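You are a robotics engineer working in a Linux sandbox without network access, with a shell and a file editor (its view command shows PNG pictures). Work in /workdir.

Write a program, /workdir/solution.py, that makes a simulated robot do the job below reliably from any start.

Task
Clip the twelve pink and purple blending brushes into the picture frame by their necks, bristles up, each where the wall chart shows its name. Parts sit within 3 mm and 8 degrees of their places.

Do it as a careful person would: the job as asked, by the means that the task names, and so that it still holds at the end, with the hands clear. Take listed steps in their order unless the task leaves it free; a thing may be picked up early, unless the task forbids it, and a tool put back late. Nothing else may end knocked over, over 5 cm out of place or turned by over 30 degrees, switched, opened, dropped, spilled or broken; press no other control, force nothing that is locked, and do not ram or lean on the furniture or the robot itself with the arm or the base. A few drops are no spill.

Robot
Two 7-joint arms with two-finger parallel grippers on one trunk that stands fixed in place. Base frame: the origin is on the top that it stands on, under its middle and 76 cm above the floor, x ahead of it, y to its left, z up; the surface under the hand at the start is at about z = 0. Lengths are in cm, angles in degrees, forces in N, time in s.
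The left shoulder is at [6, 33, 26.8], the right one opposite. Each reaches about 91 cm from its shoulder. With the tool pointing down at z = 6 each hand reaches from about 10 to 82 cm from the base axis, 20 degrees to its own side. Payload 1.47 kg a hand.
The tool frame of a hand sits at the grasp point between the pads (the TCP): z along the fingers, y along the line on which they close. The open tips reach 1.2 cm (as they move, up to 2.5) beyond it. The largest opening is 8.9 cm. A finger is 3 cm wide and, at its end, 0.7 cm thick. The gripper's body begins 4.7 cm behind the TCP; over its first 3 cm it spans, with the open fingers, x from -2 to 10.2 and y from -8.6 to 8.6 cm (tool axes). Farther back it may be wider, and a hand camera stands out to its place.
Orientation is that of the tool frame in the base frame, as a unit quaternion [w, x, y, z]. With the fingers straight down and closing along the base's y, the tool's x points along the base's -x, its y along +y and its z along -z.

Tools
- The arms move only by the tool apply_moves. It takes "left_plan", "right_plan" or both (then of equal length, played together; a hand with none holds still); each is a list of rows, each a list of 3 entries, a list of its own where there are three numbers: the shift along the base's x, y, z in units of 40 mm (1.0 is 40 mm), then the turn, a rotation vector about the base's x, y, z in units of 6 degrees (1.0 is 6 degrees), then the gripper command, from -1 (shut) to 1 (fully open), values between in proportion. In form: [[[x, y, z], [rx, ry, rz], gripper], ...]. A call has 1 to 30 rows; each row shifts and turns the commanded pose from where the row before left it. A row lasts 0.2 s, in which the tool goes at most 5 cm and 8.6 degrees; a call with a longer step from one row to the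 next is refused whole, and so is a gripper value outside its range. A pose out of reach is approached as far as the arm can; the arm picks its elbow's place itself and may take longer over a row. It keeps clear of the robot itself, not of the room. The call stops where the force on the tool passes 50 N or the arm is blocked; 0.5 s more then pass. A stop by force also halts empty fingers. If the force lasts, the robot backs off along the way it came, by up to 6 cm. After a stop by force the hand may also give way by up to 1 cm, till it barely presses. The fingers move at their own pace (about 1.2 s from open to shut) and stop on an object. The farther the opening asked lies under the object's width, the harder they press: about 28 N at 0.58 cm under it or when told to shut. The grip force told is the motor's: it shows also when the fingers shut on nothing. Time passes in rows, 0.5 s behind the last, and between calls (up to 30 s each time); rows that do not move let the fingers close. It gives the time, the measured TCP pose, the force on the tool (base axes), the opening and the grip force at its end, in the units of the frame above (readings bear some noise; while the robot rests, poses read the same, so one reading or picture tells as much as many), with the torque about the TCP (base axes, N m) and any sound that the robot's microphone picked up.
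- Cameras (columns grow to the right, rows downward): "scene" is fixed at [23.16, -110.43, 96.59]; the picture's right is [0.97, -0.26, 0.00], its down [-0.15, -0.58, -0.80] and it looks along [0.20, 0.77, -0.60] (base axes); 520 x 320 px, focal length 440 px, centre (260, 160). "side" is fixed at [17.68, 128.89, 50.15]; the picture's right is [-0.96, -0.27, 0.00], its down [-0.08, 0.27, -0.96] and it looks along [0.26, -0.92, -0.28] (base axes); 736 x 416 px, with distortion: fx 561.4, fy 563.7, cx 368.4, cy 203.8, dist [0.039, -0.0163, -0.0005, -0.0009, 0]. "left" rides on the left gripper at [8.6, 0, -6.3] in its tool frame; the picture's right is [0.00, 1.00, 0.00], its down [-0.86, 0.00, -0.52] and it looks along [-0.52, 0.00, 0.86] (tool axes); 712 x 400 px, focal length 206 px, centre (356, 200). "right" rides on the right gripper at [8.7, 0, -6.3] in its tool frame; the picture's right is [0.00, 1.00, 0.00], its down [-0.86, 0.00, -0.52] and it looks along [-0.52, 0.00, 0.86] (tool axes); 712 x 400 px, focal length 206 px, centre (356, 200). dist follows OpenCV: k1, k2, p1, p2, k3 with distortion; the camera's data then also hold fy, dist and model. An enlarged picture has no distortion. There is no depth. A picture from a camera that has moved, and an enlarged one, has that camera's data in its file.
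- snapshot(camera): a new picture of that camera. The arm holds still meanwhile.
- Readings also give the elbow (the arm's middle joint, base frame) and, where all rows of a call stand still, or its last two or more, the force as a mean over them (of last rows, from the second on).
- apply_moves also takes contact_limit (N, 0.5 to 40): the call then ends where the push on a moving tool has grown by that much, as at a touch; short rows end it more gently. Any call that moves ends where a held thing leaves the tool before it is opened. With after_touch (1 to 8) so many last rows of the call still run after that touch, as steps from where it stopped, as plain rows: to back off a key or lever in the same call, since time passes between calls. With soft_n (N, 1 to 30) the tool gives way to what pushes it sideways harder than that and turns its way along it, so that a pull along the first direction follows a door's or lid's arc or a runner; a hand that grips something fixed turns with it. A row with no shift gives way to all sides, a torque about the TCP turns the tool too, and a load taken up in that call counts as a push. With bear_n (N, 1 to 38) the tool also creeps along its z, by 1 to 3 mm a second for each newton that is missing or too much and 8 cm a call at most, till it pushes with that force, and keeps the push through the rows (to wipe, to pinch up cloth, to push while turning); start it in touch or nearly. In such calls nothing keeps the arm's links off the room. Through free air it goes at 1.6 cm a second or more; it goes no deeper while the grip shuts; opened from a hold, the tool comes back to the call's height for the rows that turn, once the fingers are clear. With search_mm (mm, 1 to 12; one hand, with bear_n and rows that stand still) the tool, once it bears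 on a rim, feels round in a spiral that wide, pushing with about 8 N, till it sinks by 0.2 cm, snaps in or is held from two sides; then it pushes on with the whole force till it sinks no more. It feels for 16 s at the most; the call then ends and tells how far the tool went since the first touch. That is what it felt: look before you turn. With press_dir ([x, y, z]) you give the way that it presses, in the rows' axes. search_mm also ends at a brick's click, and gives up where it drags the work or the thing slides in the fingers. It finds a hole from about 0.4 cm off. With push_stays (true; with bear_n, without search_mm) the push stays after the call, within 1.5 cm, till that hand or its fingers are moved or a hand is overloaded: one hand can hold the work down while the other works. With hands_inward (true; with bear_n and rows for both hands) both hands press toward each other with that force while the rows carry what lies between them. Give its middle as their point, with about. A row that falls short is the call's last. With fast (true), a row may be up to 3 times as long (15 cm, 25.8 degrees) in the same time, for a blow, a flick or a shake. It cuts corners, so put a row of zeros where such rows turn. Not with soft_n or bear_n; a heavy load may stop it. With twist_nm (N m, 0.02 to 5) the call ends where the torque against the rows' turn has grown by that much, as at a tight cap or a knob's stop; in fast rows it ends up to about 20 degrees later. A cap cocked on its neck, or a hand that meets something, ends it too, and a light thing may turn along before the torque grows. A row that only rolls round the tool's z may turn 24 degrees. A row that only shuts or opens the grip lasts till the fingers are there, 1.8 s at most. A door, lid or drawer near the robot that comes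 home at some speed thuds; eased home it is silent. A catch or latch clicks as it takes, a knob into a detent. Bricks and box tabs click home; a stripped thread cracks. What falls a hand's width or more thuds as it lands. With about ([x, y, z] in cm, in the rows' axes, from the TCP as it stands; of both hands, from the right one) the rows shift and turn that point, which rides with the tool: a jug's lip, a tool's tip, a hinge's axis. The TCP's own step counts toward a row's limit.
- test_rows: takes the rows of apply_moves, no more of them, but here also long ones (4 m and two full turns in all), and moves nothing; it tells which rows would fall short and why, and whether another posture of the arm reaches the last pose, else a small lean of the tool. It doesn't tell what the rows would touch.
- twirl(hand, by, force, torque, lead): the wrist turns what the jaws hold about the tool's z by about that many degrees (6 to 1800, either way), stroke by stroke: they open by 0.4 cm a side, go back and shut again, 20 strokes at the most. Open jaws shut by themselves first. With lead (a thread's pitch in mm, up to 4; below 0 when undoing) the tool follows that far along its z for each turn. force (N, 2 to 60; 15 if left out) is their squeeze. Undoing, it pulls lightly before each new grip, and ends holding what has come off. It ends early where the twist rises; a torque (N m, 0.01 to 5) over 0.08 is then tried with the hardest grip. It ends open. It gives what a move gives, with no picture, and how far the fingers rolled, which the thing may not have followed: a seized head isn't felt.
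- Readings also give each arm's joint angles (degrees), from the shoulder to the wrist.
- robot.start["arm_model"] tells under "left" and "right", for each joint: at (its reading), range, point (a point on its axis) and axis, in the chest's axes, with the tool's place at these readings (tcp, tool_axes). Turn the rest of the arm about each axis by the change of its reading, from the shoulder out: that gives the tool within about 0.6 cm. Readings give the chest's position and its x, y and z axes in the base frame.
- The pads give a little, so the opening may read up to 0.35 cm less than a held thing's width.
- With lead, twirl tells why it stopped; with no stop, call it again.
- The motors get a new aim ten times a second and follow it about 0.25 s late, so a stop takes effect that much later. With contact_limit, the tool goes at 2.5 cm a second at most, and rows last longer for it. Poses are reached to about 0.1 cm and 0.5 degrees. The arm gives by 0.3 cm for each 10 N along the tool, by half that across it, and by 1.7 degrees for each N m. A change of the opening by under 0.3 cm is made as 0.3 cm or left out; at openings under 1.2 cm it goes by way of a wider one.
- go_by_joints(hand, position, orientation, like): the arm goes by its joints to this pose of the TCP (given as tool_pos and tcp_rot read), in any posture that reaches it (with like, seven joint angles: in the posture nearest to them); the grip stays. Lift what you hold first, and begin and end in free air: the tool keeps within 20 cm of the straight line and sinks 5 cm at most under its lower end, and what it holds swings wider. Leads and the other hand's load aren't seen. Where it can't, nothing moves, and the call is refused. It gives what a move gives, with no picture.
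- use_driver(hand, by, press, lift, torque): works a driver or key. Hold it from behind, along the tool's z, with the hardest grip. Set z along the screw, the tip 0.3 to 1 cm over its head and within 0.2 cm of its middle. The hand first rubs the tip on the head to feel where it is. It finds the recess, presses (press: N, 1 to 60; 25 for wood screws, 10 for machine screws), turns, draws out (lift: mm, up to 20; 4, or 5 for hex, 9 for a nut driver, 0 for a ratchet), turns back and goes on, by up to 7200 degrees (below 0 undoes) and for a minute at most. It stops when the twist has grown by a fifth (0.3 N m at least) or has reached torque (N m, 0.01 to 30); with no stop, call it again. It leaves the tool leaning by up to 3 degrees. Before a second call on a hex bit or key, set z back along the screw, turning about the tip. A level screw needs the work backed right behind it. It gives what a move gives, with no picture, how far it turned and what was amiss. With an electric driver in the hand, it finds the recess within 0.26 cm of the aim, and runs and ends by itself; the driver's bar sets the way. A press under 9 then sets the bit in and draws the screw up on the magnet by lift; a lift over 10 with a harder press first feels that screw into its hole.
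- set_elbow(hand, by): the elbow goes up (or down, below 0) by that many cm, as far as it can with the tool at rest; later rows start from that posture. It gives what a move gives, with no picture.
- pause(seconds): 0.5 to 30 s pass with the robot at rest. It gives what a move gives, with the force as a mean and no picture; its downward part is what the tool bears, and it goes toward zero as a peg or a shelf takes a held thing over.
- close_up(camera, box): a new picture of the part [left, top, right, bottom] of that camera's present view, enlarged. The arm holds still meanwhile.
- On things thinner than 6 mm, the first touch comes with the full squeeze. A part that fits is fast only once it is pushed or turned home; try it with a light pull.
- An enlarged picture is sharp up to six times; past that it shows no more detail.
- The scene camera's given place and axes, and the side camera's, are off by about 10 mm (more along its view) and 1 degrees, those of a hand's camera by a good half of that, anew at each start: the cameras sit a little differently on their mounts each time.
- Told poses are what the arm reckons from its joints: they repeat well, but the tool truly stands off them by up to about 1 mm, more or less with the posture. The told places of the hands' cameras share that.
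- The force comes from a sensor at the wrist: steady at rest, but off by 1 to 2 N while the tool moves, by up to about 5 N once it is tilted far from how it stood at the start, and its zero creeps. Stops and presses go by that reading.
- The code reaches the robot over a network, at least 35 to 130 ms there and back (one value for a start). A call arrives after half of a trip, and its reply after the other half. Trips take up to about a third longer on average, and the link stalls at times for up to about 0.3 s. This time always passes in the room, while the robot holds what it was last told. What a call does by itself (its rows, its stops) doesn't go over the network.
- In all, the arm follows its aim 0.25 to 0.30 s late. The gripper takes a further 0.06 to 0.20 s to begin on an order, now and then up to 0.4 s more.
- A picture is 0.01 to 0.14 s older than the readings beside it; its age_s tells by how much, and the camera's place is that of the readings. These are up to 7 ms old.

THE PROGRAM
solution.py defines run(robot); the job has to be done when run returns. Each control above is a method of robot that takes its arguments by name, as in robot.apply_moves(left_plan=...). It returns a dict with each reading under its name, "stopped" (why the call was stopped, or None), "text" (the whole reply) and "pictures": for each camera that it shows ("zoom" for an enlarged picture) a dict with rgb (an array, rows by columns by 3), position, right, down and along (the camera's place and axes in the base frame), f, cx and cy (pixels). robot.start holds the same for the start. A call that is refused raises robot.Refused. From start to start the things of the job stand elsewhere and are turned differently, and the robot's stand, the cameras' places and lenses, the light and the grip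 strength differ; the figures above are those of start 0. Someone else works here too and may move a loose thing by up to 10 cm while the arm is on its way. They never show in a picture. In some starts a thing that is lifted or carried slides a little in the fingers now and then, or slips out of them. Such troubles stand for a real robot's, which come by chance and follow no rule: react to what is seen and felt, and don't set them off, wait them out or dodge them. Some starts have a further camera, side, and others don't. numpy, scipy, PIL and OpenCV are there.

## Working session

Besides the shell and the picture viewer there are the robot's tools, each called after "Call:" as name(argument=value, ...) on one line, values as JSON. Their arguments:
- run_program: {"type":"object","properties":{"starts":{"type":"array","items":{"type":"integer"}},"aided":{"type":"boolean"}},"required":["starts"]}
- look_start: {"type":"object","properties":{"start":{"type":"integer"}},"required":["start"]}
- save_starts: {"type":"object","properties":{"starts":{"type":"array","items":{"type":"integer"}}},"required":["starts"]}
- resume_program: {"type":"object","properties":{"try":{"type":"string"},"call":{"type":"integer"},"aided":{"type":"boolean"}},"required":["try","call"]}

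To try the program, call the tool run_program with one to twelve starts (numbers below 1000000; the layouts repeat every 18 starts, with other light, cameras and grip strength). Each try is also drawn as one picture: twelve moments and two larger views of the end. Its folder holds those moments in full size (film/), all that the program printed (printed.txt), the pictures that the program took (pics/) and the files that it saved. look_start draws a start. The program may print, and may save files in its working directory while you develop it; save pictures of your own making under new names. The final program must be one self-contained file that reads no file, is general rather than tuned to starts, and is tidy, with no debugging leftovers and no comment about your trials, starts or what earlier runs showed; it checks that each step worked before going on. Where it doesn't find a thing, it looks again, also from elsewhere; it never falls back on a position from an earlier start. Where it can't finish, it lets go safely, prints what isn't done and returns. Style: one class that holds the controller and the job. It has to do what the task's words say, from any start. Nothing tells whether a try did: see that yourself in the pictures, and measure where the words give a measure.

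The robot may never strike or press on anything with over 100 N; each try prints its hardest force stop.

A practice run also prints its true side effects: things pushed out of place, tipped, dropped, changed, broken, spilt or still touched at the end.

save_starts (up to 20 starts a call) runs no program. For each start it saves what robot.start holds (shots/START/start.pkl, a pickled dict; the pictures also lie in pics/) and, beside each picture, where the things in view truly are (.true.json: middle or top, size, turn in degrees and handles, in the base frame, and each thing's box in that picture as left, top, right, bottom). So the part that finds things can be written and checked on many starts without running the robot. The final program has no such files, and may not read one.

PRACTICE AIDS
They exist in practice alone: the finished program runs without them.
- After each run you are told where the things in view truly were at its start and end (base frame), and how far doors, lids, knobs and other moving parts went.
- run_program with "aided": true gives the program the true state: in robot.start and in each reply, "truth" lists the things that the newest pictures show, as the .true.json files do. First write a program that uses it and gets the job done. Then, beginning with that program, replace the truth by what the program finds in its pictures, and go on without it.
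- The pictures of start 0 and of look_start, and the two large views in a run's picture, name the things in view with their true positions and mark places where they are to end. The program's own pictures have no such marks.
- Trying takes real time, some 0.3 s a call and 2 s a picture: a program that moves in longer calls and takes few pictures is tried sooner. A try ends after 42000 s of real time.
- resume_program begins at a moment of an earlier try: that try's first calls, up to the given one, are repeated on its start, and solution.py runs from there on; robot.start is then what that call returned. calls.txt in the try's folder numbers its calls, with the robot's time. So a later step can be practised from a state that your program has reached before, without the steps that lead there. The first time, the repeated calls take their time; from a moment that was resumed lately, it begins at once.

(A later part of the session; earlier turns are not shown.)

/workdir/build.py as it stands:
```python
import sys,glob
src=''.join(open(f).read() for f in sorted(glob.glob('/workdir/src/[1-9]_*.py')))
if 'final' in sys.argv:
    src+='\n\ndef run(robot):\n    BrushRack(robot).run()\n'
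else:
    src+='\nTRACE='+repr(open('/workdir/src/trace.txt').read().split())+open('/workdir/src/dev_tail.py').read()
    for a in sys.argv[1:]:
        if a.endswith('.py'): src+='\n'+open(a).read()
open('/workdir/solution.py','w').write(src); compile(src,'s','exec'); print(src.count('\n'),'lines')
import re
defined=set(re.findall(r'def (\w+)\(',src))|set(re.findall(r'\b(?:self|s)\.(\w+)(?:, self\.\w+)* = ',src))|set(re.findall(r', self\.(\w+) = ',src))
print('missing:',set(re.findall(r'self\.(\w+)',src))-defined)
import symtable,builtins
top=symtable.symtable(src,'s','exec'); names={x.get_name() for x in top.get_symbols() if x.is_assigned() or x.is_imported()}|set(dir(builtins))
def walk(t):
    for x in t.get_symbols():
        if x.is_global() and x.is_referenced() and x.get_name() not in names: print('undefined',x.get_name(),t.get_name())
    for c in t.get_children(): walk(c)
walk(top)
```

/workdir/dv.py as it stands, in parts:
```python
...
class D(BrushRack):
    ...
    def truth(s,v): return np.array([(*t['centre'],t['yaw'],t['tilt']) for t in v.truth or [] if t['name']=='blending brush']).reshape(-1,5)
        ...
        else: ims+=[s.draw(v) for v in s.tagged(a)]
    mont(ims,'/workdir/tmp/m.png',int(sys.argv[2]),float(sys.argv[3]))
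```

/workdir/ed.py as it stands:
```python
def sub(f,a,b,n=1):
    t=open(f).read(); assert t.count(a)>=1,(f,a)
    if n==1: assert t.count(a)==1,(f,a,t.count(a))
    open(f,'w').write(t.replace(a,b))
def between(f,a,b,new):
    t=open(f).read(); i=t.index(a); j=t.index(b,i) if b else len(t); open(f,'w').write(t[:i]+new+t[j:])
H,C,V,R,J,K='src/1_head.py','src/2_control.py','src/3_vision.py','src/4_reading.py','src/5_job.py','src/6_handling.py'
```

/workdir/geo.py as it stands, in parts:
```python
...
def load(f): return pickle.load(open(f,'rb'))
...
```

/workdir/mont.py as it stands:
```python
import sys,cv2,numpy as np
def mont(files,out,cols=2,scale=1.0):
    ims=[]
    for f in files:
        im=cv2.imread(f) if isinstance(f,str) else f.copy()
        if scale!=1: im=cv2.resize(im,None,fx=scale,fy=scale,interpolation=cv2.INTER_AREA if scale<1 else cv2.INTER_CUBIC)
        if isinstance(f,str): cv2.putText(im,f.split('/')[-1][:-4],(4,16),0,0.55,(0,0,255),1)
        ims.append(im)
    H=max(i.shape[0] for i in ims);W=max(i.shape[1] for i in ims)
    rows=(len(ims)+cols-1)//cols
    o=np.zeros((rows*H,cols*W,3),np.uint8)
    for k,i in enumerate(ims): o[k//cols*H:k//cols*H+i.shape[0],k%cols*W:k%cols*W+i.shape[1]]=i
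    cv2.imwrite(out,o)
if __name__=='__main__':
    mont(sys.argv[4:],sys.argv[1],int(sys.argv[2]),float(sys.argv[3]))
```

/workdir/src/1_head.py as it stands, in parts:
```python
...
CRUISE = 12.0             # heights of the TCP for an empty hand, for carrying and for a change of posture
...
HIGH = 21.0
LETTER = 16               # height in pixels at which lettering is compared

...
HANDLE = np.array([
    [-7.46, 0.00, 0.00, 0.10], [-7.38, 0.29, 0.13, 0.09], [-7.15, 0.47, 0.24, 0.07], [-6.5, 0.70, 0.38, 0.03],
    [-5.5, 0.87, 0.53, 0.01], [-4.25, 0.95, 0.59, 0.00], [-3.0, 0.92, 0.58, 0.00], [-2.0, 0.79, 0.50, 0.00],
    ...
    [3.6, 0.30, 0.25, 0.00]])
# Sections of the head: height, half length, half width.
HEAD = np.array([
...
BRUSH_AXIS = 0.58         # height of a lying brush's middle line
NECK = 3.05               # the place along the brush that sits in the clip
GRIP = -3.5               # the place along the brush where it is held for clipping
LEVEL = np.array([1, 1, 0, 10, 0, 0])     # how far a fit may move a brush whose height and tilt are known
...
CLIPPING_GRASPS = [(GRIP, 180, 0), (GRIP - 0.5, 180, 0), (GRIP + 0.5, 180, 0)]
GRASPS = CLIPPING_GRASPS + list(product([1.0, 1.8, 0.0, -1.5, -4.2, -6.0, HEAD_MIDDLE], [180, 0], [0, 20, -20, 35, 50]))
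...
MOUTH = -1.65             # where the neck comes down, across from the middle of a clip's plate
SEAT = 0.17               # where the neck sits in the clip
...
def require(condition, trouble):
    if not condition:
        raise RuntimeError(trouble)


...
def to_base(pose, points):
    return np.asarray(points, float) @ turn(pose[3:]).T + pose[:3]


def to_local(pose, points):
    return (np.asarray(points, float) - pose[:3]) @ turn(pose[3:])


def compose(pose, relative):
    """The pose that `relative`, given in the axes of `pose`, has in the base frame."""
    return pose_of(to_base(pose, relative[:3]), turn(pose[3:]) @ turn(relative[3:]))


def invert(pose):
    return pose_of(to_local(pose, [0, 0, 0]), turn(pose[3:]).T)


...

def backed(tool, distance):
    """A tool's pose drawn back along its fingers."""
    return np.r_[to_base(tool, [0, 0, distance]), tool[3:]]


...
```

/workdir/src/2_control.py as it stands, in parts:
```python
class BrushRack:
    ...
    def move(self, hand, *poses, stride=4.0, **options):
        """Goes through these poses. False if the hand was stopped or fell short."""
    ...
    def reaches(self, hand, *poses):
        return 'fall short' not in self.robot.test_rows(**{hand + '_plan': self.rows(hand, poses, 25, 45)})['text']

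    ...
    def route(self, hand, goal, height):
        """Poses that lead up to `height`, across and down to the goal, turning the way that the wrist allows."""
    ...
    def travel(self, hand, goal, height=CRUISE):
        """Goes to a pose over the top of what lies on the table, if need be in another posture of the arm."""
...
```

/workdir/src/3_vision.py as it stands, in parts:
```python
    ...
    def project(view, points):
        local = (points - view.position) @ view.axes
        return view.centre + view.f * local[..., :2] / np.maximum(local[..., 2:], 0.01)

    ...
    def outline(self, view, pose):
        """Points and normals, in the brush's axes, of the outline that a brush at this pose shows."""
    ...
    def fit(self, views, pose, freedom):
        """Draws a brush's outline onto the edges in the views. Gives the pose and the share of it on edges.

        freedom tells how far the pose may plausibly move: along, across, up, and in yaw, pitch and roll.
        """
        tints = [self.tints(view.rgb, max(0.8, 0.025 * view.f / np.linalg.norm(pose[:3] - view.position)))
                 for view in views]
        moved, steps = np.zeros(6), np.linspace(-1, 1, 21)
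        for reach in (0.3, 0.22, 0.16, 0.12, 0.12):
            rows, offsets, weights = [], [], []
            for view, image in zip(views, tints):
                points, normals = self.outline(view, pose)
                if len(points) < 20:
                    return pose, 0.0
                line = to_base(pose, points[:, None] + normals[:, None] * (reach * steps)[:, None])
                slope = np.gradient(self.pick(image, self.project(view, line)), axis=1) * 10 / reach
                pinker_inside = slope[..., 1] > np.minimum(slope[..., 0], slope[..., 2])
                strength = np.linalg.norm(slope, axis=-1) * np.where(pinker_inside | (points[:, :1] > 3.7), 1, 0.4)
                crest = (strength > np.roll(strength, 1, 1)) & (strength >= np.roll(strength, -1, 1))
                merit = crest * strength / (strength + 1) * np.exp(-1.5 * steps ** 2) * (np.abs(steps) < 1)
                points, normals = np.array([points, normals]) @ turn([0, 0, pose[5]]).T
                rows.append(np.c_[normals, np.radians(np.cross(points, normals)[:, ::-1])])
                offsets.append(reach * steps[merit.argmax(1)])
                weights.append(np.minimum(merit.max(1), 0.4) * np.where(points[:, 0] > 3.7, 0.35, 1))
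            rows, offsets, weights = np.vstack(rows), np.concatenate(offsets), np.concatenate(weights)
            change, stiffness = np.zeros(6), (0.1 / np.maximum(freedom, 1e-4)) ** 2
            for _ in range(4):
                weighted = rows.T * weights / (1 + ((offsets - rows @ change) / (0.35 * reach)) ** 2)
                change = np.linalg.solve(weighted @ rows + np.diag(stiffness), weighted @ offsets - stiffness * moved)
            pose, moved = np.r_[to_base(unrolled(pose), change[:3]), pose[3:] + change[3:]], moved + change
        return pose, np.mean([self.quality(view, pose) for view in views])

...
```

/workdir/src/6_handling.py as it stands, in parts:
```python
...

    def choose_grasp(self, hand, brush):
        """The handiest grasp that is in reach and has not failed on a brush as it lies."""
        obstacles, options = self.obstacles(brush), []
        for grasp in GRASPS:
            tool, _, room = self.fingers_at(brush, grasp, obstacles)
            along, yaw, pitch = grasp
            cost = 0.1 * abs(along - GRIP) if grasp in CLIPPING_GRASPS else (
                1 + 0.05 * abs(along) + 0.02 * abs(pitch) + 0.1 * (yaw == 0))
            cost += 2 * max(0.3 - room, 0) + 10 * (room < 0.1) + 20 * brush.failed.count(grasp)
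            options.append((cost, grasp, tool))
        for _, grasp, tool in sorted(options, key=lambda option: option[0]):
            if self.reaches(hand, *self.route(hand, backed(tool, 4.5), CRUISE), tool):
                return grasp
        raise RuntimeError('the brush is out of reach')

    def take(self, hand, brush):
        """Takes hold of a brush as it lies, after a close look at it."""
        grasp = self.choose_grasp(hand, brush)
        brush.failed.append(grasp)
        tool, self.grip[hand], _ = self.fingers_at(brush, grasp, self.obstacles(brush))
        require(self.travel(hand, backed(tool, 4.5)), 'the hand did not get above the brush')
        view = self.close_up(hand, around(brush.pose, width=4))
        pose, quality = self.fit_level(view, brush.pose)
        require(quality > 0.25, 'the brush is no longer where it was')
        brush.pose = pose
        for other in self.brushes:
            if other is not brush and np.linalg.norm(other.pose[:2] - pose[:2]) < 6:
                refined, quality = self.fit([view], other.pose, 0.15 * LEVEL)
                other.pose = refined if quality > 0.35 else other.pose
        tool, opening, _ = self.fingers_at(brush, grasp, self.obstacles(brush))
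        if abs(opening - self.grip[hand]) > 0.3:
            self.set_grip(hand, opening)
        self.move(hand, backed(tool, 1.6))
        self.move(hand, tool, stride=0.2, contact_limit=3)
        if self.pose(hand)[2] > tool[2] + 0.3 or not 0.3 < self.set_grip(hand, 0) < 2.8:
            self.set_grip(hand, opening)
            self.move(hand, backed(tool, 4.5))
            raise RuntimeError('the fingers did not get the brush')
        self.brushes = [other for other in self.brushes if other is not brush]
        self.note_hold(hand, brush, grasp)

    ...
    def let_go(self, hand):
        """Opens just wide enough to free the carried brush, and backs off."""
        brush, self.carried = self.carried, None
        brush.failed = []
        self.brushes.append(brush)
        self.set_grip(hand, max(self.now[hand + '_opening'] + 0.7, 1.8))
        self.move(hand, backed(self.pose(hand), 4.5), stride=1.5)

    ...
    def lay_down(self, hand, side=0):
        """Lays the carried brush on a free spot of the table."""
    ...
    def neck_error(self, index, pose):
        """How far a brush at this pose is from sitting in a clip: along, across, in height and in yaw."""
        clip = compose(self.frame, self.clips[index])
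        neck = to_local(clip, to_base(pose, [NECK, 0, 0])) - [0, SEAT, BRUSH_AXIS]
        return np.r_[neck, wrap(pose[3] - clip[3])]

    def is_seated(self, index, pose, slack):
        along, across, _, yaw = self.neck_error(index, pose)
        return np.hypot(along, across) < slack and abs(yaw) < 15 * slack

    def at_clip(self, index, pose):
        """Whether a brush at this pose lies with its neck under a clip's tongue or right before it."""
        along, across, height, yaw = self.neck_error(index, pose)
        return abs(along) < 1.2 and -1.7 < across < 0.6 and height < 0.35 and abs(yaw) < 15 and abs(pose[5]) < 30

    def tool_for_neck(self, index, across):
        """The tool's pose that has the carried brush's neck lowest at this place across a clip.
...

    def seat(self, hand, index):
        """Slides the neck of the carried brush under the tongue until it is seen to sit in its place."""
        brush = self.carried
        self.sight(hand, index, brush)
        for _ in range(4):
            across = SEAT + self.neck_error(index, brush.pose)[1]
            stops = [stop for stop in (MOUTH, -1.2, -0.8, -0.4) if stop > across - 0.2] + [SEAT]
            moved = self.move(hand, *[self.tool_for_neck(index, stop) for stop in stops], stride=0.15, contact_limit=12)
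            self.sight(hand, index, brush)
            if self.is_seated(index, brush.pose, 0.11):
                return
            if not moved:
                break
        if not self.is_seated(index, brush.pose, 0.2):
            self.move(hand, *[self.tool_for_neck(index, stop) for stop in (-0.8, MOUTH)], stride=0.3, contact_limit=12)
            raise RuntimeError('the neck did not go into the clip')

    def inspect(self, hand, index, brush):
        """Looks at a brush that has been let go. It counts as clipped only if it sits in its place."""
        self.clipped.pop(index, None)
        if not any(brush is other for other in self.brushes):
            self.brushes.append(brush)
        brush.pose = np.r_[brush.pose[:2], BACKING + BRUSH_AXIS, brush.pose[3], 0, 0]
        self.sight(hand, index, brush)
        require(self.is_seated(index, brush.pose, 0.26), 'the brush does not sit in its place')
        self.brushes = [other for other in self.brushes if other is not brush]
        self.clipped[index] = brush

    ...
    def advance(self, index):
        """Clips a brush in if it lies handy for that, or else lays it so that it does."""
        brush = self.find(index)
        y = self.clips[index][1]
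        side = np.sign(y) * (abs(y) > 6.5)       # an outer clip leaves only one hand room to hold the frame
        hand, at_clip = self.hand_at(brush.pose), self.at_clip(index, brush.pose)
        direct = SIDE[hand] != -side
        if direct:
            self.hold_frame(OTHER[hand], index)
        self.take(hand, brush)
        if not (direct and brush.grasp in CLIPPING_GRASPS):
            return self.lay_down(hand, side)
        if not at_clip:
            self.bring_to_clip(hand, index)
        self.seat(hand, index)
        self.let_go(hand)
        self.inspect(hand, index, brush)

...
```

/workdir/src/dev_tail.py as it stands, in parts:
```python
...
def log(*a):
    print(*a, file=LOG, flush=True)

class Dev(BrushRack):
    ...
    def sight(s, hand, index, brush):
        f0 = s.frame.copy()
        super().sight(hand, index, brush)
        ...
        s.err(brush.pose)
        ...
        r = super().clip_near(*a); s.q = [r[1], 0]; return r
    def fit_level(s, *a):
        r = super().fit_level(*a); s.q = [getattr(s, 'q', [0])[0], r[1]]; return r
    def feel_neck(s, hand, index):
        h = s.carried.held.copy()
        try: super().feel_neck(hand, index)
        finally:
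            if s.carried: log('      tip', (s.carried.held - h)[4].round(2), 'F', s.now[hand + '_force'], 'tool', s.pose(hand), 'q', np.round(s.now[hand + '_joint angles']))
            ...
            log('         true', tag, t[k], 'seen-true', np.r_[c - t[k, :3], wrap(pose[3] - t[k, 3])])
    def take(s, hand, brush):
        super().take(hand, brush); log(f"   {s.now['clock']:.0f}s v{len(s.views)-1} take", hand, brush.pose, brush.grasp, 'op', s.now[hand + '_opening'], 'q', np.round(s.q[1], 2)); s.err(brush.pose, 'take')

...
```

```bash
cd /workdir; cat runs/017_start38/log.txt | cut -c1-220
```

```text
9s [18] v1 read_chart() -> None
34s [63] v7 solve_mount([v2,v3,v4,v5,v6,v7]) -> [ 0.33  0.18 -0.07 -0.19 -0.11 -0.14]
54s [97] v13 solve_mount([v8,v9,v10,v11,v12,v13]) -> [-0.3   0.14  0.94 -0.11  0.03 -0.53]
62s [110] v14 fit_frame(v14, [44.8  3.8  0.9  0.   0.   0. ]) -> [44.87  3.87  0.9   0.    0.    0.  ]
78s [147] v23 look_around([36. 30.], 28) -> v19
82s [154] v25 look_around([20. 30.], 28) -> v24
85s [169] v33 look_around([ 36. -30.], 28) -> v26
90s [178] v35 look_around([ 20. -30.], 28) -> v34
  94s [186] v36 look_around([37.66 35.58], 22) -> v36
   98s [193] v37 fit_frame(v37, [45.   4.   0.9  0.   0.   0. ]) -> [44.87  4.27  0.9   0.24  0.    0.  ]
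  110s [215] v37 hold_frame(right, 0) -> None
   117s v38 take left [37.51 35.53  0.58 -0.85  0.   -0.  ] (-3.5, 180, 0) op 1.89 q 0.57
         true take [37.4 35.5  1.2 -1.   0. ] seen-true [0.11 0.03 0.   0.15]
      sight [-0.54 -2.18  3.02 -0.54] frame+ [ 0.4  -0.34] held [  -3.34    0.02   -2.04 -179.59    0.12   -0.11] op 1.89 F [-0.4, -0.4, 0.2] Fh [-2.3, -0.7, 17.8] q [0.6  0.51]
         true  [52.7 12.3  5.1  3.   0. ] seen-true [-0.05 -0.08  0.02 -0.3 ]
      tip 1.06 F [-0.2, -0.3, -0.2] tool [  49.72   14.45    4.2  -178.17    0.23   -0.23] q [ 143.  -38. -117.  124.  -49.   48.   59.]
      sight [ 0.09 -1.82  0.12 -1.31] frame+ [-0.02 -0.02] held [ -3.49   0.03  -2.1  179.99   1.17  -0.12] op 1.89 F [0.3, 0.0, -0.2] Fh [-2.5, -0.7, 17.9] q [0.65 0.51]
         true  [53.1 12.7  2.2  2.   1. ] seen-true [ 0.14 -0.07  0.01 -0.07]
      sight [-0.15 -0.2   0.05 -1.43] frame+ [-0.02  0.  ] held [ -3.33   0.1   -2.1  179.4    1.17  -0.13] op 1.89 F [-0.1, -1.7, 3.0] Fh [-2.4, -0.8, 17.9] q [0.46 0.57]
         true  [52.9 14.3  2.2  2.   0. ] seen-true [-0.02 -0.06 -0.04 -0.19]
      sight [0.14 0.09 0.02 0.03] frame+ [0.02 0.  ] held [  -3.51    0.06   -2.1  -179.6     1.18   -0.11] op 1.89 F [-0.5, -1.8, 4.5] Fh [-2.5, -0.7, 18.4] q [0.44 0.45]
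         true  [53.  14.5  2.1  3.   1. ] seen-true [ 0.19 -0.03  0.02  0.27]
      sight [-0.02 -0.    0.09 -1.88] frame+ [-0.02  0.  ] held [ -3.35   0.12  -2.1  179.3    1.18  -0.14] op 1.89 F [1.8, -0.6, 4.2] Fh [-2.4, -0.7, 18.0] q [0.49 0.58]
         true  [53.  14.6  2.2  2.   1. ] seen-true [ 0.   -0.13 -0.02 -0.64]
      sight [ 0.1   0.2   0.05 -0.07] frame+ [0.02 0.  ] held [  -3.49    0.07   -2.1  -179.7     1.18   -0.11] op 1.89 F [0.3, 0.9, 5.7] Fh [-2.8, -0.8, 18.5] q [0.48 0.49]
         true  [53.  14.6  2.1  3.   0. ] seen-true [ 0.13 -0.02  0.04  0.17]
   STOP 139.1 apply_moves stopped in row 6 (left hand): the force on the tool changed by as much as was asked; the commanded pose now lies on the row's line, as far along as the tool got
  139s v44 advance FAILED the neck did not go into the clip
   STOP 162.4 apply_moves stopped in row 22 (left hand): the force on the tool passed its limit at 61 N (the readings are from after the stop); the commanded pose is now the measured one
   SLIP 163.7 stopped in row 4 (left hand): the held thing left the tool; the commanded pose is now the measured one [ 41.14  38.68   8.44 -93.81   3.18   2.98] [ 55.83 -10.61   2.43  90.32   0.     0.  ]
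  164s v44 lay_down FAILED the brush slipped out of the fingers
  167s [564] v46 look_around([41.56 42.26], 30) -> v45
  170s [569] v47 look_around([47.01 46.69], 22) -> v47
   180s [585] v48 fit_frame(v48, [ 52.8  33.4   0.9 -18.    0.    0. ]) -> None
   182s [589] v49 fit_frame(v49, [ 52.8  33.4   0.9 -18.    0.    0. ]) -> None
   184s [594] v50 fit_frame(v50, [ 52.8  33.4   0.9 -20.    0.    0. ]) -> None
   189s [603] v51 fit_frame(v51, [ 53.2  33.6   0.9 -20.    0.    0. ]) -> [ 53.03  33.54   0.9  -20.8    0.     0.  ]
  201s [636] v51 hold_frame(right, 0) -> None
  205s v52 advance FAILED the brush is no longer where it was
  208s [685] v54 look_around([46.45 47.41], 22) -> v53
  211s [694] v55 look_around([46.45 47.41], 30) -> v55
  214s [712] v56 look_around([40. 44.], 30) -> v56
  217s [737] v58 look_around([56. 44.], 30) -> v57
  220s [758] v60 look_around([45.37 47.63], 22) -> v59
  220s [758] v60 hold_frame(right, 0) -> None
  226s v61 advance FAILED the brush is no longer where it was
  229s [803] v62 look_around([46.76 47.15], 22) -> v62
  229s [803] v62 hold_frame(right, 0) -> None
  235s v63 advance FAILED the brush is no longer where it was
  238s [854] v64 look_around([46.59 47.61], 22) -> v64
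  238s [854] v64 hold_frame(right, 0) -> None
  244s v65 advance FAILED the brush is no longer where it was
  247s [902] v66 look_around([46.59 47.3 ], 22) -> v66
  247s [902] v66 hold_frame(right, 0) -> None
   STOP 254.5 apply_moves stopped in row 1 (left hand): the force on the tool passed its limit at 50 N (the readings are from after the stop); the commanded pose is now the measured one
  257s v67 advance FAILED the fingers did not get the brush
  260s [984] v69 look_around([46.35 46.32], 22) -> v68
   274s [1006] v70 fit_frame(v70, [ 52.2  42.6   0.9 -22.    0.    0. ]) -> None
   277s [1012] v71 fit_frame(v71, [ 53.   33.6   0.9 -18.    0.    0. ]) -> None
   279s [1018] v72 fit_frame(v72, [ 53.   33.6   0.9 -20.    0.    0. ]) -> None
   282s [1024] v73 fit_frame(v73, [ 53.4  33.6   0.9 -20.    0.    0. ]) -> [ 53.27  33.7    0.9  -20.52   0.     0.  ]
  294s [1056] v73 hold_frame(right, 0) -> None
  298s v74 advance FAILED the brush is no longer where it was
  301s [1091] v75 look_around([46.54 47.45], 22) -> v75
  301s [1091] v75 hold_frame(right, 0) -> None
  306s v76 advance FAILED the brush is no longer where it was
  310s [1140] v77 look_around([46.6  47.67], 22) -> v77
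  310s [1140] v77 hold_frame(right, 0) -> None
  315s v78 advance FAILED the brush is no longer where it was
315s [1167] v78 fill(0) -> None
  322s [1181] v79 look_around([ 32.45 -17.79], 22) -> v79
   327s [1191] v80 fit_frame(v80, [ 51.8  41.4   0.9 -22.    0.    0. ]) -> None
   334s [1202] v81 fit_frame(v81, [ 52.4  43.6   0.9 -22.    0.    0. ]) -> None
   336s [1208] v82 fit_frame(v82, [ 20.2 -32.2   0.9   0.    0.    0. ]) -> None
   340s [1214] v83 fit_frame(v83, [ 52.4  42.8   0.9 -22.    0.    0. ]) -> None
   340s v83 hold_frame FAILED the frame was not found
  340s v83 advance FAILED the frame was not found
  343s [1221] v84 look_around([ 32.44 -17.79], 22) -> v84
   347s [1228] v85 fit_frame(v85, [ 52.   41.4   0.9 -22.    0.    0. ]) -> None
   354s [1239] v86 fit_frame(v86, [ 52.4  43.6   0.9 -22.    0.    0. ]) -> None
   356s [1245] v87 fit_frame(v87, [ 20.2 -32.2   0.9   0.    0.    0. ]) -> None
   360s [1251] v88 fit_frame(v88, [ 52.4  42.8   0.9 -22.    0.    0. ]) -> None
   360s v88 hold_frame FAILED the frame was not found
  360s v88 advance FAILED the frame was not found
  363s [1258] v89 look_around([ 32.47 -17.78], 22) -> v89
   367s [1265] v90 fit_frame(v90, [ 51.8  41.4   0.9 -22.    0.    0. ]) -> None
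   373s [1276] v91 fit_frame(v91, [ 52.4  43.6   0.9 -22.    0.    0. ]) -> None
   376s [1281] v92 fit_frame(v92, [ 20.2 -32.2   0.9   0.    0.    0. ]) -> None
   379s [1287] v93 fit_frame(v93, [ 52.4  42.8   0.9 -22.    0.    0. ]) -> None
   379s v93 hold_frame FAILED the frame was not found
  379s v93 advance FAILED the frame was not found
  383s [1295] v94 look_around([ 32.44 -17.77], 22) -> v94
   386s [1302] v95 fit_frame(v95, [ 51.8  41.4   0.9 -22.    0.    0. ]) -> None
   393s [1312] v96 fit_frame(v96, [ 52.4  43.6   0.9 -22.    0.    0. ]) -> [ 52.63  43.9    0.9  -21.44   0.     0.  ]
   400s v96 hold_frame FAILED the hand did not get above the rim
  400s v96 advance FAILED the hand did not get above the rim
  403s [1349] v97 look_around([ 32.44 -17.77], 22) -> v97
   414s [1380] v98 fit_frame(v98, [ 52.2  43.2   0.9 -20.    0.    0. ]) -> [ 52.5   43.63   0.9  -20.4    0.     0.  ]
   421s v98 hold_frame FAILED the hand did not get above the rim
  421s v98 advance FAILED the hand did not get above the rim
  424s [1418] v99 look_around([ 32.44 -17.77], 22) -> v99
   435s [1450] v100 fit_frame(v100, [ 49.2  35.2   0.9 -20.    0.    0. ]) -> None
   438s [1456] v101 fit_frame(v101, [ 49.2  35.4   0.9 -20.    0.    0. ]) -> None
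   441s [1462] v102 fit_frame(v102, [ 52.2  42.4   0.9 -20.    0.    0. ]) -> None
   441s v102 hold_frame FAILED the frame was not found
  441s v102 advance FAILED the frame was not found
  445s [1470] v103 look_around([ 32.43 -17.77], 22) -> v103
   450s [1479] v104 fit_frame(v104, [ 51.6  40.2   0.9 -20.    0.    0. ]) -> None
   457s [1491] v105 fit_frame(v105, [ 52.2  43.2   0.9 -20.    0.    0. ]) -> None
   460s [1496] v106 fit_frame(v106, [ 49.2  35.4   0.9 -20.    0.    0. ]) -> None
   463s [1502] v107 fit_frame(v107, [ 52.   42.4   0.9 -20.    0.    0. ]) -> None
   463s v107 hold_frame FAILED the frame was not found
  463s v107 advance FAILED the frame was not found
  466s [1510] v108 look_around([ 32.44 -17.77], 22) -> v108
   470s [1518] v109 fit_frame(v109, [ 51.6  40.    0.9 -20.    0.    0. ]) -> None
   477s [1531] v110 fit_frame(v110, [ 52.2  43.2   0.9 -20.    0.    0. ]) -> [ 52.37  43.5    0.9  -19.88   0.     0.  ]
   484s v110 hold_frame FAILED the hand did not get above the rim
  484s v110 advance FAILED the hand did not get above the rim
  488s [1567] v111 look_around([ 32.45 -17.79], 22) -> v111
   499s [1596] v112 fit_frame(v112, [ 49.2  34.6   0.9 -18.    0.    0. ]) -> None
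   501s [1601] v113 fit_frame(v113, [ 49.2  34.8   0.9 -18.    0.    0. ]) -> None
   504s [1606] v114 fit_frame(v114, [ 52.   42.    0.9 -18.    0.    0. ]) -> None
   504s v114 hold_frame FAILED the frame was not found
  504s v114 advance FAILED the frame was not found
  508s [1614] v115 look_around([ 32.46 -17.76], 22) -> v115
   512s [1621] v116 fit_frame(v116, [ 51.6  39.6   0.9 -18.    0.    0. ]) -> None
   518s [1632] v117 fit_frame(v117, [ 52.   42.8   0.9 -18.    0.    0. ]) -> [ 52.17  43.1    0.9  -18.56   0.     0.  ]
   525s v117 hold_frame FAILED the hand did not get above the rim
  525s v117 advance FAILED the hand did not get above the rim
525s [1648] v117 fill(3) -> None
mount {'left': array([-0.3 ,  0.14,  0.94, -0.11,  0.03, -0.53]), 'right': array([ 0.33,  0.18, -0.07, -0.19, -0.11, -0.14])} frame [ 52.17  43.1    0.9  -18.56   0.     0.  ]
clips [ 65.82  49.51 -15.56  64.39  45.26 -17.06  63.06  41.   -18.56  61.57  36.57 -19.56  60.52  33.25 -19.56  59.21  29.83 -19.06  50.96  53.44 -18.56  49.84  49.64 -20.06  48.54  45.9  -17.56  47.42  42.12 -18.06  46
  38.65 -16.56  44.89  35.23 -19.56]
loose [ 32.44 -17.74   0.58   8.97   0.    -0.  ] 0.64 (3, array([0.39, 0.79]))
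loose [ 33.9  -20.86   0.58 354.72  -0.     0.  ] 0.64 (4, array([0.43, 0.79]))
loose [ 18.59 -24.77   0.58 278.19  -0.     0.  ] 0.62 (7, array([0.56, 0.74]))
loose [ 32.75 -24.24   0.58 358.65  -0.    -0.  ] 0.62 (5, array([0.41, 0.77]))
loose [ 32.61 -27.1    0.58   0.63  -0.     0.  ] 0.6 (8, array([0.55, 0.81]))
loose [ 32.8  -30.14   0.58   4.82  -0.    -0.  ] 0.58 (9, array([0.53, 0.78]))
loose [ 32.75  59.83   0.58 325.31  -0.    -0.  ] 0.55 None
loose [46.63 47.58  1.48 83.46  0.   -0.  ] 0.33 (0, array([0.39, 0.57]))
loose [ 36.92  27.46   0.58 350.68   0.    -0.  ] 0.54 (2, array([0.58, 0.79]))
loose [ 32.25 -32.79   0.58   3.95  -0.     0.  ] 0.58 (11, array([0.47, 0.76]))
loose [ 39.79 -37.81   0.58   7.72   0.     0.  ] 0.56 (10, array([0.46, 0.75]))
loose [ 21.21  36.36   0.58 317.82  -0.    -0.  ] 0.64 (6, array([0.51, 0.79]))
```

```bash
cd /workdir; cat > t8.py <<'E'
from dv import *
s=D('017_start38')
ims=[]
for k in range(39,45):
    v=s.v(k); p=compose(v.tool,v.carried['held']); f,q=s.fit_level(v,p); t=s.truth(v)[0]
    g,q2=s.fit([v],np.r_[t[:2],f[2],t[3],f[4:]],LEVEL)
    print(k,compose(invert(v.tool),f),round(q,2),compose(invert(v.tool),g),round(q2,2))
    P=s.project(v,f[:3]); im=cv2.resize(v.rgb[...,::-1],None,fx=2.4,fy=2.4,interpolation=cv2.INTER_CUBIC)
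    for a in s.project(v,to_base(f,s.outline(v,f)[0])): cv2.circle(im,tuple(((a*2.4+.7)*16).astype(int)),16,(0,255,0),-1,shift=4)
    x=int(P[0]*2.4); im=np.ascontiguousarray(im[:,x-130:x+130]); cv2.putText(im,str(v.k),(4,18),0,0.6,(0,0,255),2); ims.append(im)
mont(ims,'tmp/m.png',6,1)
E
python t8.py
```

```text
39 [  -3.34    0.02   -2.04 -179.59    0.12   -0.11] 0.59 [  -3.34    0.02   -2.04 -179.56    0.12   -0.11] 0.59
40 [ -3.49   0.03  -2.1  179.99   1.17  -0.12] 0.51 [  -3.5     0.03   -2.1  -179.98    1.17   -0.12] 0.51
41 [ -3.33   0.1   -2.1  179.4    1.17  -0.13] 0.55 [ -3.36   0.05  -2.1  179.82   1.17  -0.13] 0.53
42 [ -3.35   0.09  -2.1  179.44   1.17  -0.13] 0.55 [ -3.36   0.06  -2.1  179.82   1.17  -0.12] 0.48
43 [ -3.38   0.08  -2.1  179.54   1.18  -0.13] 0.56 [ -3.38   0.06  -2.1  179.8    1.18  -0.13] 0.53
44 [  -3.49    0.07   -2.1  -179.7     1.18   -0.11] 0.47 [ -3.38   0.08  -2.1  179.84   1.18  -0.13] 0.5
```

View /workdir/tmp/m.png

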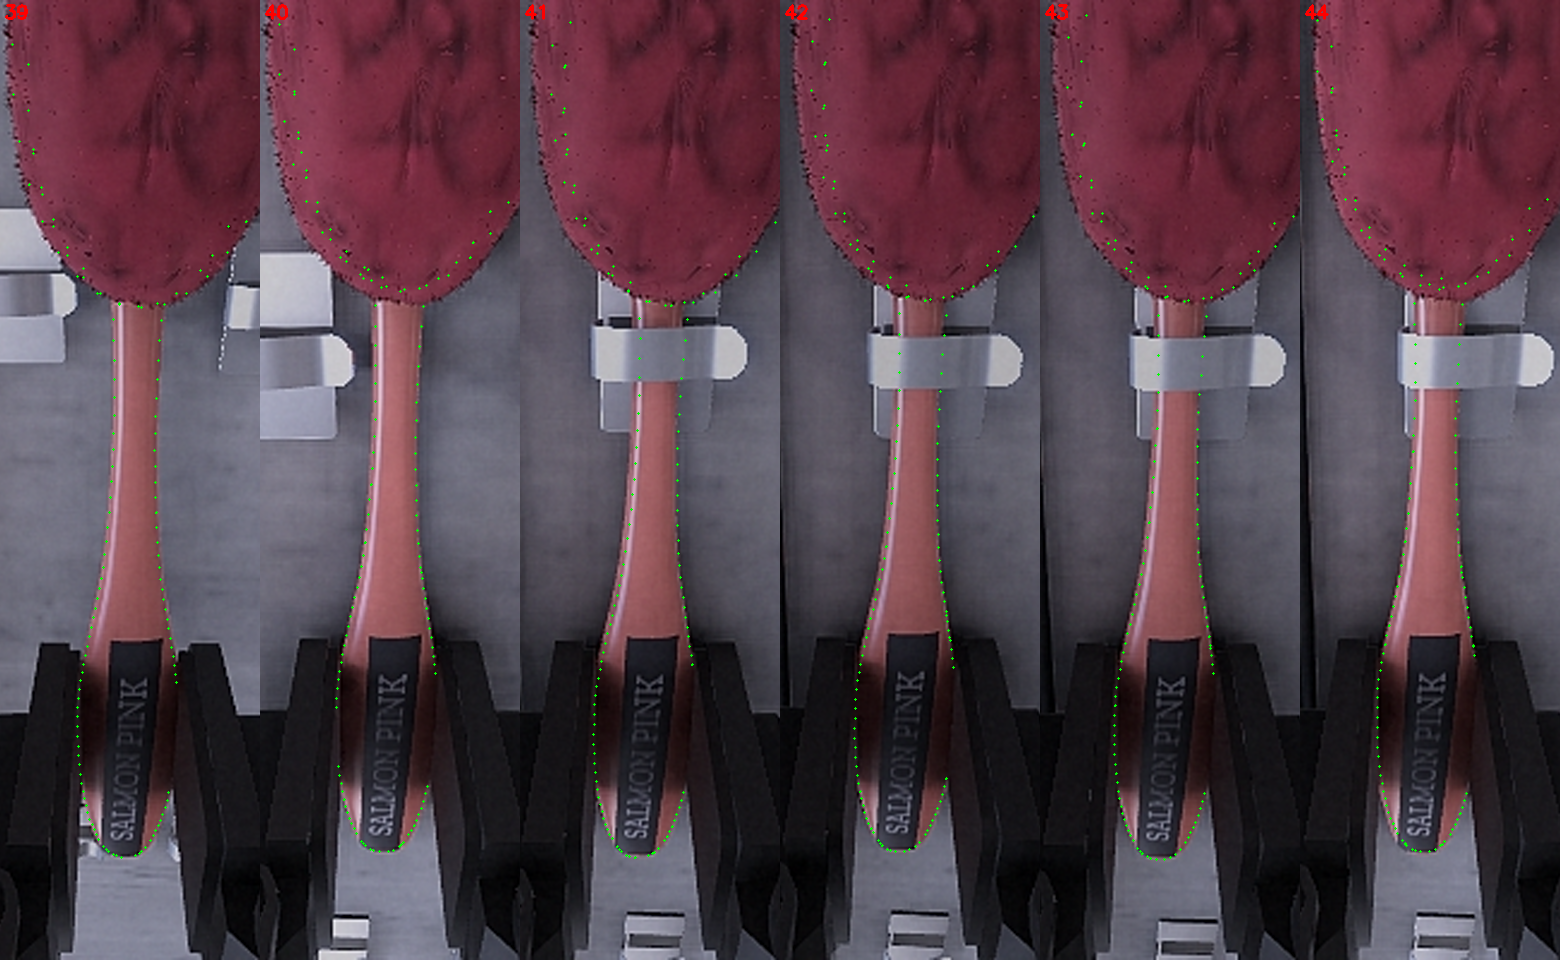

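```bash
cd /workdir; python - <<'E'
from ed import *
between(H,'    [-7.46, 0.00, 0.00, 0.10]','# Sections of the head','''    [-7.40, 0.00, 0.00, 0.10], [-7.32, 0.29, 0.13, 0.09], [-7.09, 0.47, 0.24, 0.07], [-6.44, 0.70, 0.38, 0.03],
    [-5.44, 0.87, 0.53, 0.01], [-4.19, 0.95, 0.59, 0.00], [-2.94, 0.92, 0.58, 0.00], [-1.94, 0.79, 0.50, 0.00],
    [-0.94, 0.61, 0.40, 0.00], [0.06, 0.44, 0.31, 0.00], [1.26, 0.33, 0.25, 0.00], [2.46, 0.28, 0.24, 0.00],
    [3.60, 0.30, 0.25, 0.00]])
''')
sub(H,'NECK = 3.05 ','NECK = 3.1  ')
sub(H,'''def backed(tool, distance):
    """A tool's pose drawn back along its fingers."""
    return np.r_[to_base(tool, [0, 0, distance]), tool[3:]]''','''def backed(tool, distance, ahead=0.0):
    """A tool's pose drawn back along its fingers, and shifted away from its camera's side."""
    return np.r_[to_base(tool, [ahead, 0, distance]), tool[3:]]''')
sub(V,'np.where(points[:, 0] > 3.7, 0.35, 1))','np.where(points[:, 0] > 3.65, tuft, 1))')
sub(V,'''        moved, steps = np.zeros(6), np.linspace(-1, 1, 21)
''','''        moved, steps = np.zeros(6), np.linspace(-1, 1, 21)
        tuft = 0.4 if freedom[5] else 0.01       # tufts differ in size, so they count only for the roll
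''')
sub(K,"require(self.travel(hand, backed(tool, 4.5)), 'the hand did not get above the brush')","require(self.travel(hand, backed(tool, *VIEWING)), 'the hand did not get above the brush')")
sub(K,"self.move(hand, backed(tool, 1.6))","self.move(hand, backed(tool, 4.5), backed(tool, 1.6))")
sub(K,"self.reaches(hand, *self.route(hand, backed(tool, 4.5), CRUISE), tool)","self.reaches(hand, *self.route(hand, backed(tool, *VIEWING), CRUISE), tool)")
sub(K,"self.move(hand, backed(self.pose(hand), 4.5), stride=1.5)","self.move(hand, backed(self.pose(hand), 3.5), backed(self.pose(hand), *VIEWING), stride=2.0)")
sub(H,"LETTER = 16 ","VIEWING = (5.5, 3.5)      # how far the tool is drawn back and shifted from a grasp to see a brush steeply\nLETTER = 16 ")
between(K,'        pose, quality = self.fit_level(view, brush.pose)\n        require(quality > 0.2,','    def feel_neck','''        pose, quality = self.fit([view], brush.pose, LEVEL)
        if quality < 0.35:
            pose, quality = max((pose, quality), self.fit_level(view, brush.pose), key=lambda result: result[1])
        require(quality > 0.2, 'the brush does not sit as it should')
        if brush is self.carried:
            # The fingers hide much of the handle, so a small shift along it is more likely an error of the fit.
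            along = to_local(pose, brush.pose[:3])[0]
            pose = compose(pose, np.array([along * (abs(along) < 0.3), 0, 0, 0, 0, 0]))
            brush.held = compose(invert(self.pose(hand)), pose)
        brush.pose = pose

''')
between(K,'    def seat(','    def inspect','''    def seat(self, hand, index):
        """Slides the neck of the carried brush under the tongue until it is seen to sit in its place, and lets go."""
        brush = self.carried
        try:
            self.sight(hand, index, brush)
            for _ in range(3):
                across = SEAT + self.neck_error(index, brush.pose)[1]
                stops = [stop for stop in (MOUTH, -1.2, -0.8, -0.4) if stop > across - 0.2] + [SEAT + 0.03]
                path = [self.tool_for_neck(index, stop) for stop in stops]
                moved = self.move(hand, *path, stride=0.15, contact_limit=12)
                self.sight(hand, index, brush)
                if not moved or self.is_seated(index, brush.pose, 0.14):
                    break
        finally:
            if self.carried:
                self.let_go(hand)

''')
sub(K,'''        self.seat(hand, index)
        self.let_go(hand)
''','''        self.seat(hand, index)
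''')
sub(K,'''        if not (direct and brush.grasp in CLIPPING_GRASPS):
            return self.lay_down(hand, side)''','''        if not (direct and brush.grasp in CLIPPING_GRASPS):
            return self.lay_down(hand, side)''')
# a brush whose neck is in its clip may only be slid
sub(K,"def choose_grasp(self, hand, brush):","def choose_grasp(self, hand, brush, grasps):")
sub(K,"for grasp in GRASPS:","for grasp in grasps:")
sub(K,"def take(self, hand, brush):","def take(self, hand, brush, grasps):")
sub(K,"self.choose_grasp(hand, brush)","self.choose_grasp(hand, brush, grasps)")
sub(K,"        self.take(hand, brush)\n","        self.take(hand, brush, CLIPPING_GRASPS if at_clip else GRASPS)\n")
sub(K,"-1.7 < across < 0.6","-1.35 < across < 0.6")
sub(K,'''lies with its neck under a clip's tongue or right before it."""''','''has its neck under a clip's tongue, so that it must not be lifted."""''')
sub(K,"height < 0.35 and abs(yaw) < 15","height < 0.4 and abs(yaw) < 25")
T='src/dev_tail.py'
sub(T,"def take(s, hand, brush):\n        super().take(hand, brush)","def take(s, hand, brush, g):\n        super().take(hand, brush, g)")
sub(T,'''    def fit_level(s, *a):
        r = super().fit_level(*a)''','''    def advance(s, index):
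        if getattr(s, 'troubles', 0) >= getattr(s, 'patience', 4): raise KeyError('too many troubles')
        try: super().advance(index)
        except RuntimeError as e:
            s.troubles = getattr(s, 'troubles', 0) + 1; log(f"  {s.now['clock']:.0f}s v{len(s.views)-1} TROUBLE {e}"); raise
    def fit(s, *a):
        r = super().fit(*a)''')
open('src/trace.txt','w').write('solve_mount fit_frame look_around lay_down fill hold_frame')
E
python build.py; python - <<'E'
import pickle,glob,json
for n in range(18):
    d=json.load(open(f'/workdir/shots/{n}/pics/000_scene.true.json')); L=d['things'] if 'things' in d else list(d.values())[0]
    st=pickle.load(open(f'/workdir/shots/{n}/start.pkl','rb'))
    print(n,[(t['centre'][:2]) for t in L if t['name']=='sixth lower clip tongue'],'side' in st['pictures'])
E
```

```text
1330 lines
missing: set()
undefined __class__ g
0 [[40.4, -5.7]] True
1 [] True
2 [[40.4, -5.7]] True
3 [[40.4, -0.7]] True
4 [] True
5 [[40.4, -15.7]] True
6 [] True
7 [] True
8 [[40.4, -5.7]] True
9 [[40.4, -15.7]] True
10 [[40.4, -5.7]] True
11 [[35.4, -10.7]] True
12 [[40.4, -15.7]] True
13 [[40.4, -0.7]] True
14 [[40.4, -0.7]] True
15 [[40.4, -0.7]] True
16 [[40.4, -5.7]] True
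17 [[40.4, -5.7]] True
```

```bash
cd /workdir; ls; ls src tmp runs; wc -l src/*; cat build.py; cat ed.py
```

```text
base.txt
build.py
cal1.py
det1.py
det2.py
dev_base.py
dv.py
ed.py
geo.py
mod1.py
mont.py
pics
runs
shots
show.py
solution.py
src
src_v1
start0
t1.py
t2.py
t3.py
t4.py
t5.py
t6.py
t7.py
t8.py
tmp
tv.py
runs:
002_start1
003_start0
004_start0
005_start0
006_start0
007_start0
008_start0
009_start0
009_start11
009_start8
010_start0
011_start0
012_start18
012_start19
012_start29
013_start36
014_start20
014_start23
014_start37
014_start47
015_start20
016_start20
017_start38

src:
1_head.py
2_control.py
3_vision.py
4_reading.py
5_job.py
6_handling.py
dev_tail.py
trace.txt

tmp:
left0.png
left1.png
m.png
m2.png
model.pkl
right0.png
right1.png
scene0.png
scene1.png
smoke.py
  197 src/1_head.py
  136 src/2_control.py
  276 src/3_vision.py
  183 src/4_reading.py
  124 src/5_job.py
  313 src/6_handling.py
  100 src/dev_tail.py
    0 src/trace.txt
 1329 total
import sys,glob
src=''.join(open(f).read() for f in sorted(glob.glob('/workdir/src/[1-9]_*.py')))
if 'final' in sys.argv:
    src+='\n\ndef run(robot):\n    BrushRack(robot).run()\n'
else:
    src+='\nTRACE='+repr(open('/workdir/src/trace.txt').read().split())+open('/workdir/src/dev_tail.py').read()
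    for a in sys.argv[1:]:
        if a.endswith('.py'): src+='\n'+open(a).read()
open('/workdir/solution.py','w').write(src); compile(src,'s','exec'); print(src.count('\n'),'lines')
import re
defined=set(re.findall(r'def (\w+)\(',src))|set(re.findall(r'\b(?:self|s)\.(\w+)(?:, self\.\w+)* = ',src))|set(re.findall(r', self\.(\w+) = ',src))
print('missing:',set(re.findall(r'self\.(\w+)',src))-defined)
import symtable,builtins
top=symtable.symtable(src,'s','exec'); names={x.get_name() for x in top.get_symbols() if x.is_assigned() or x.is_imported()}|set(dir(builtins))
def walk(t):
    for x in t.get_symbols():
        if x.is_global() and x.is_referenced() and x.get_name() not in names: print('undefined',x.get_name(),t.get_name())
    for c in t.get_children(): walk(c)
walk(top)
def sub(f,a,b,n=1):
    t=open(f).read(); assert t.count(a)>=1,(f,a)
    if n==1: assert t.count(a)==1,(f,a,t.count(a))
    open(f,'w').write(t.replace(a,b))
def between(f,a,b,new):
    t=open(f).read(); i=t.index(a); j=t.index(b,i) if b else len(t); open(f,'w').write(t[:i]+new+t[j:])
H,C,V,R,J,K='src/1_head.py','src/2_control.py','src/3_vision.py','src/4_reading.py','src/5_job.py','src/6_handling.py'
```

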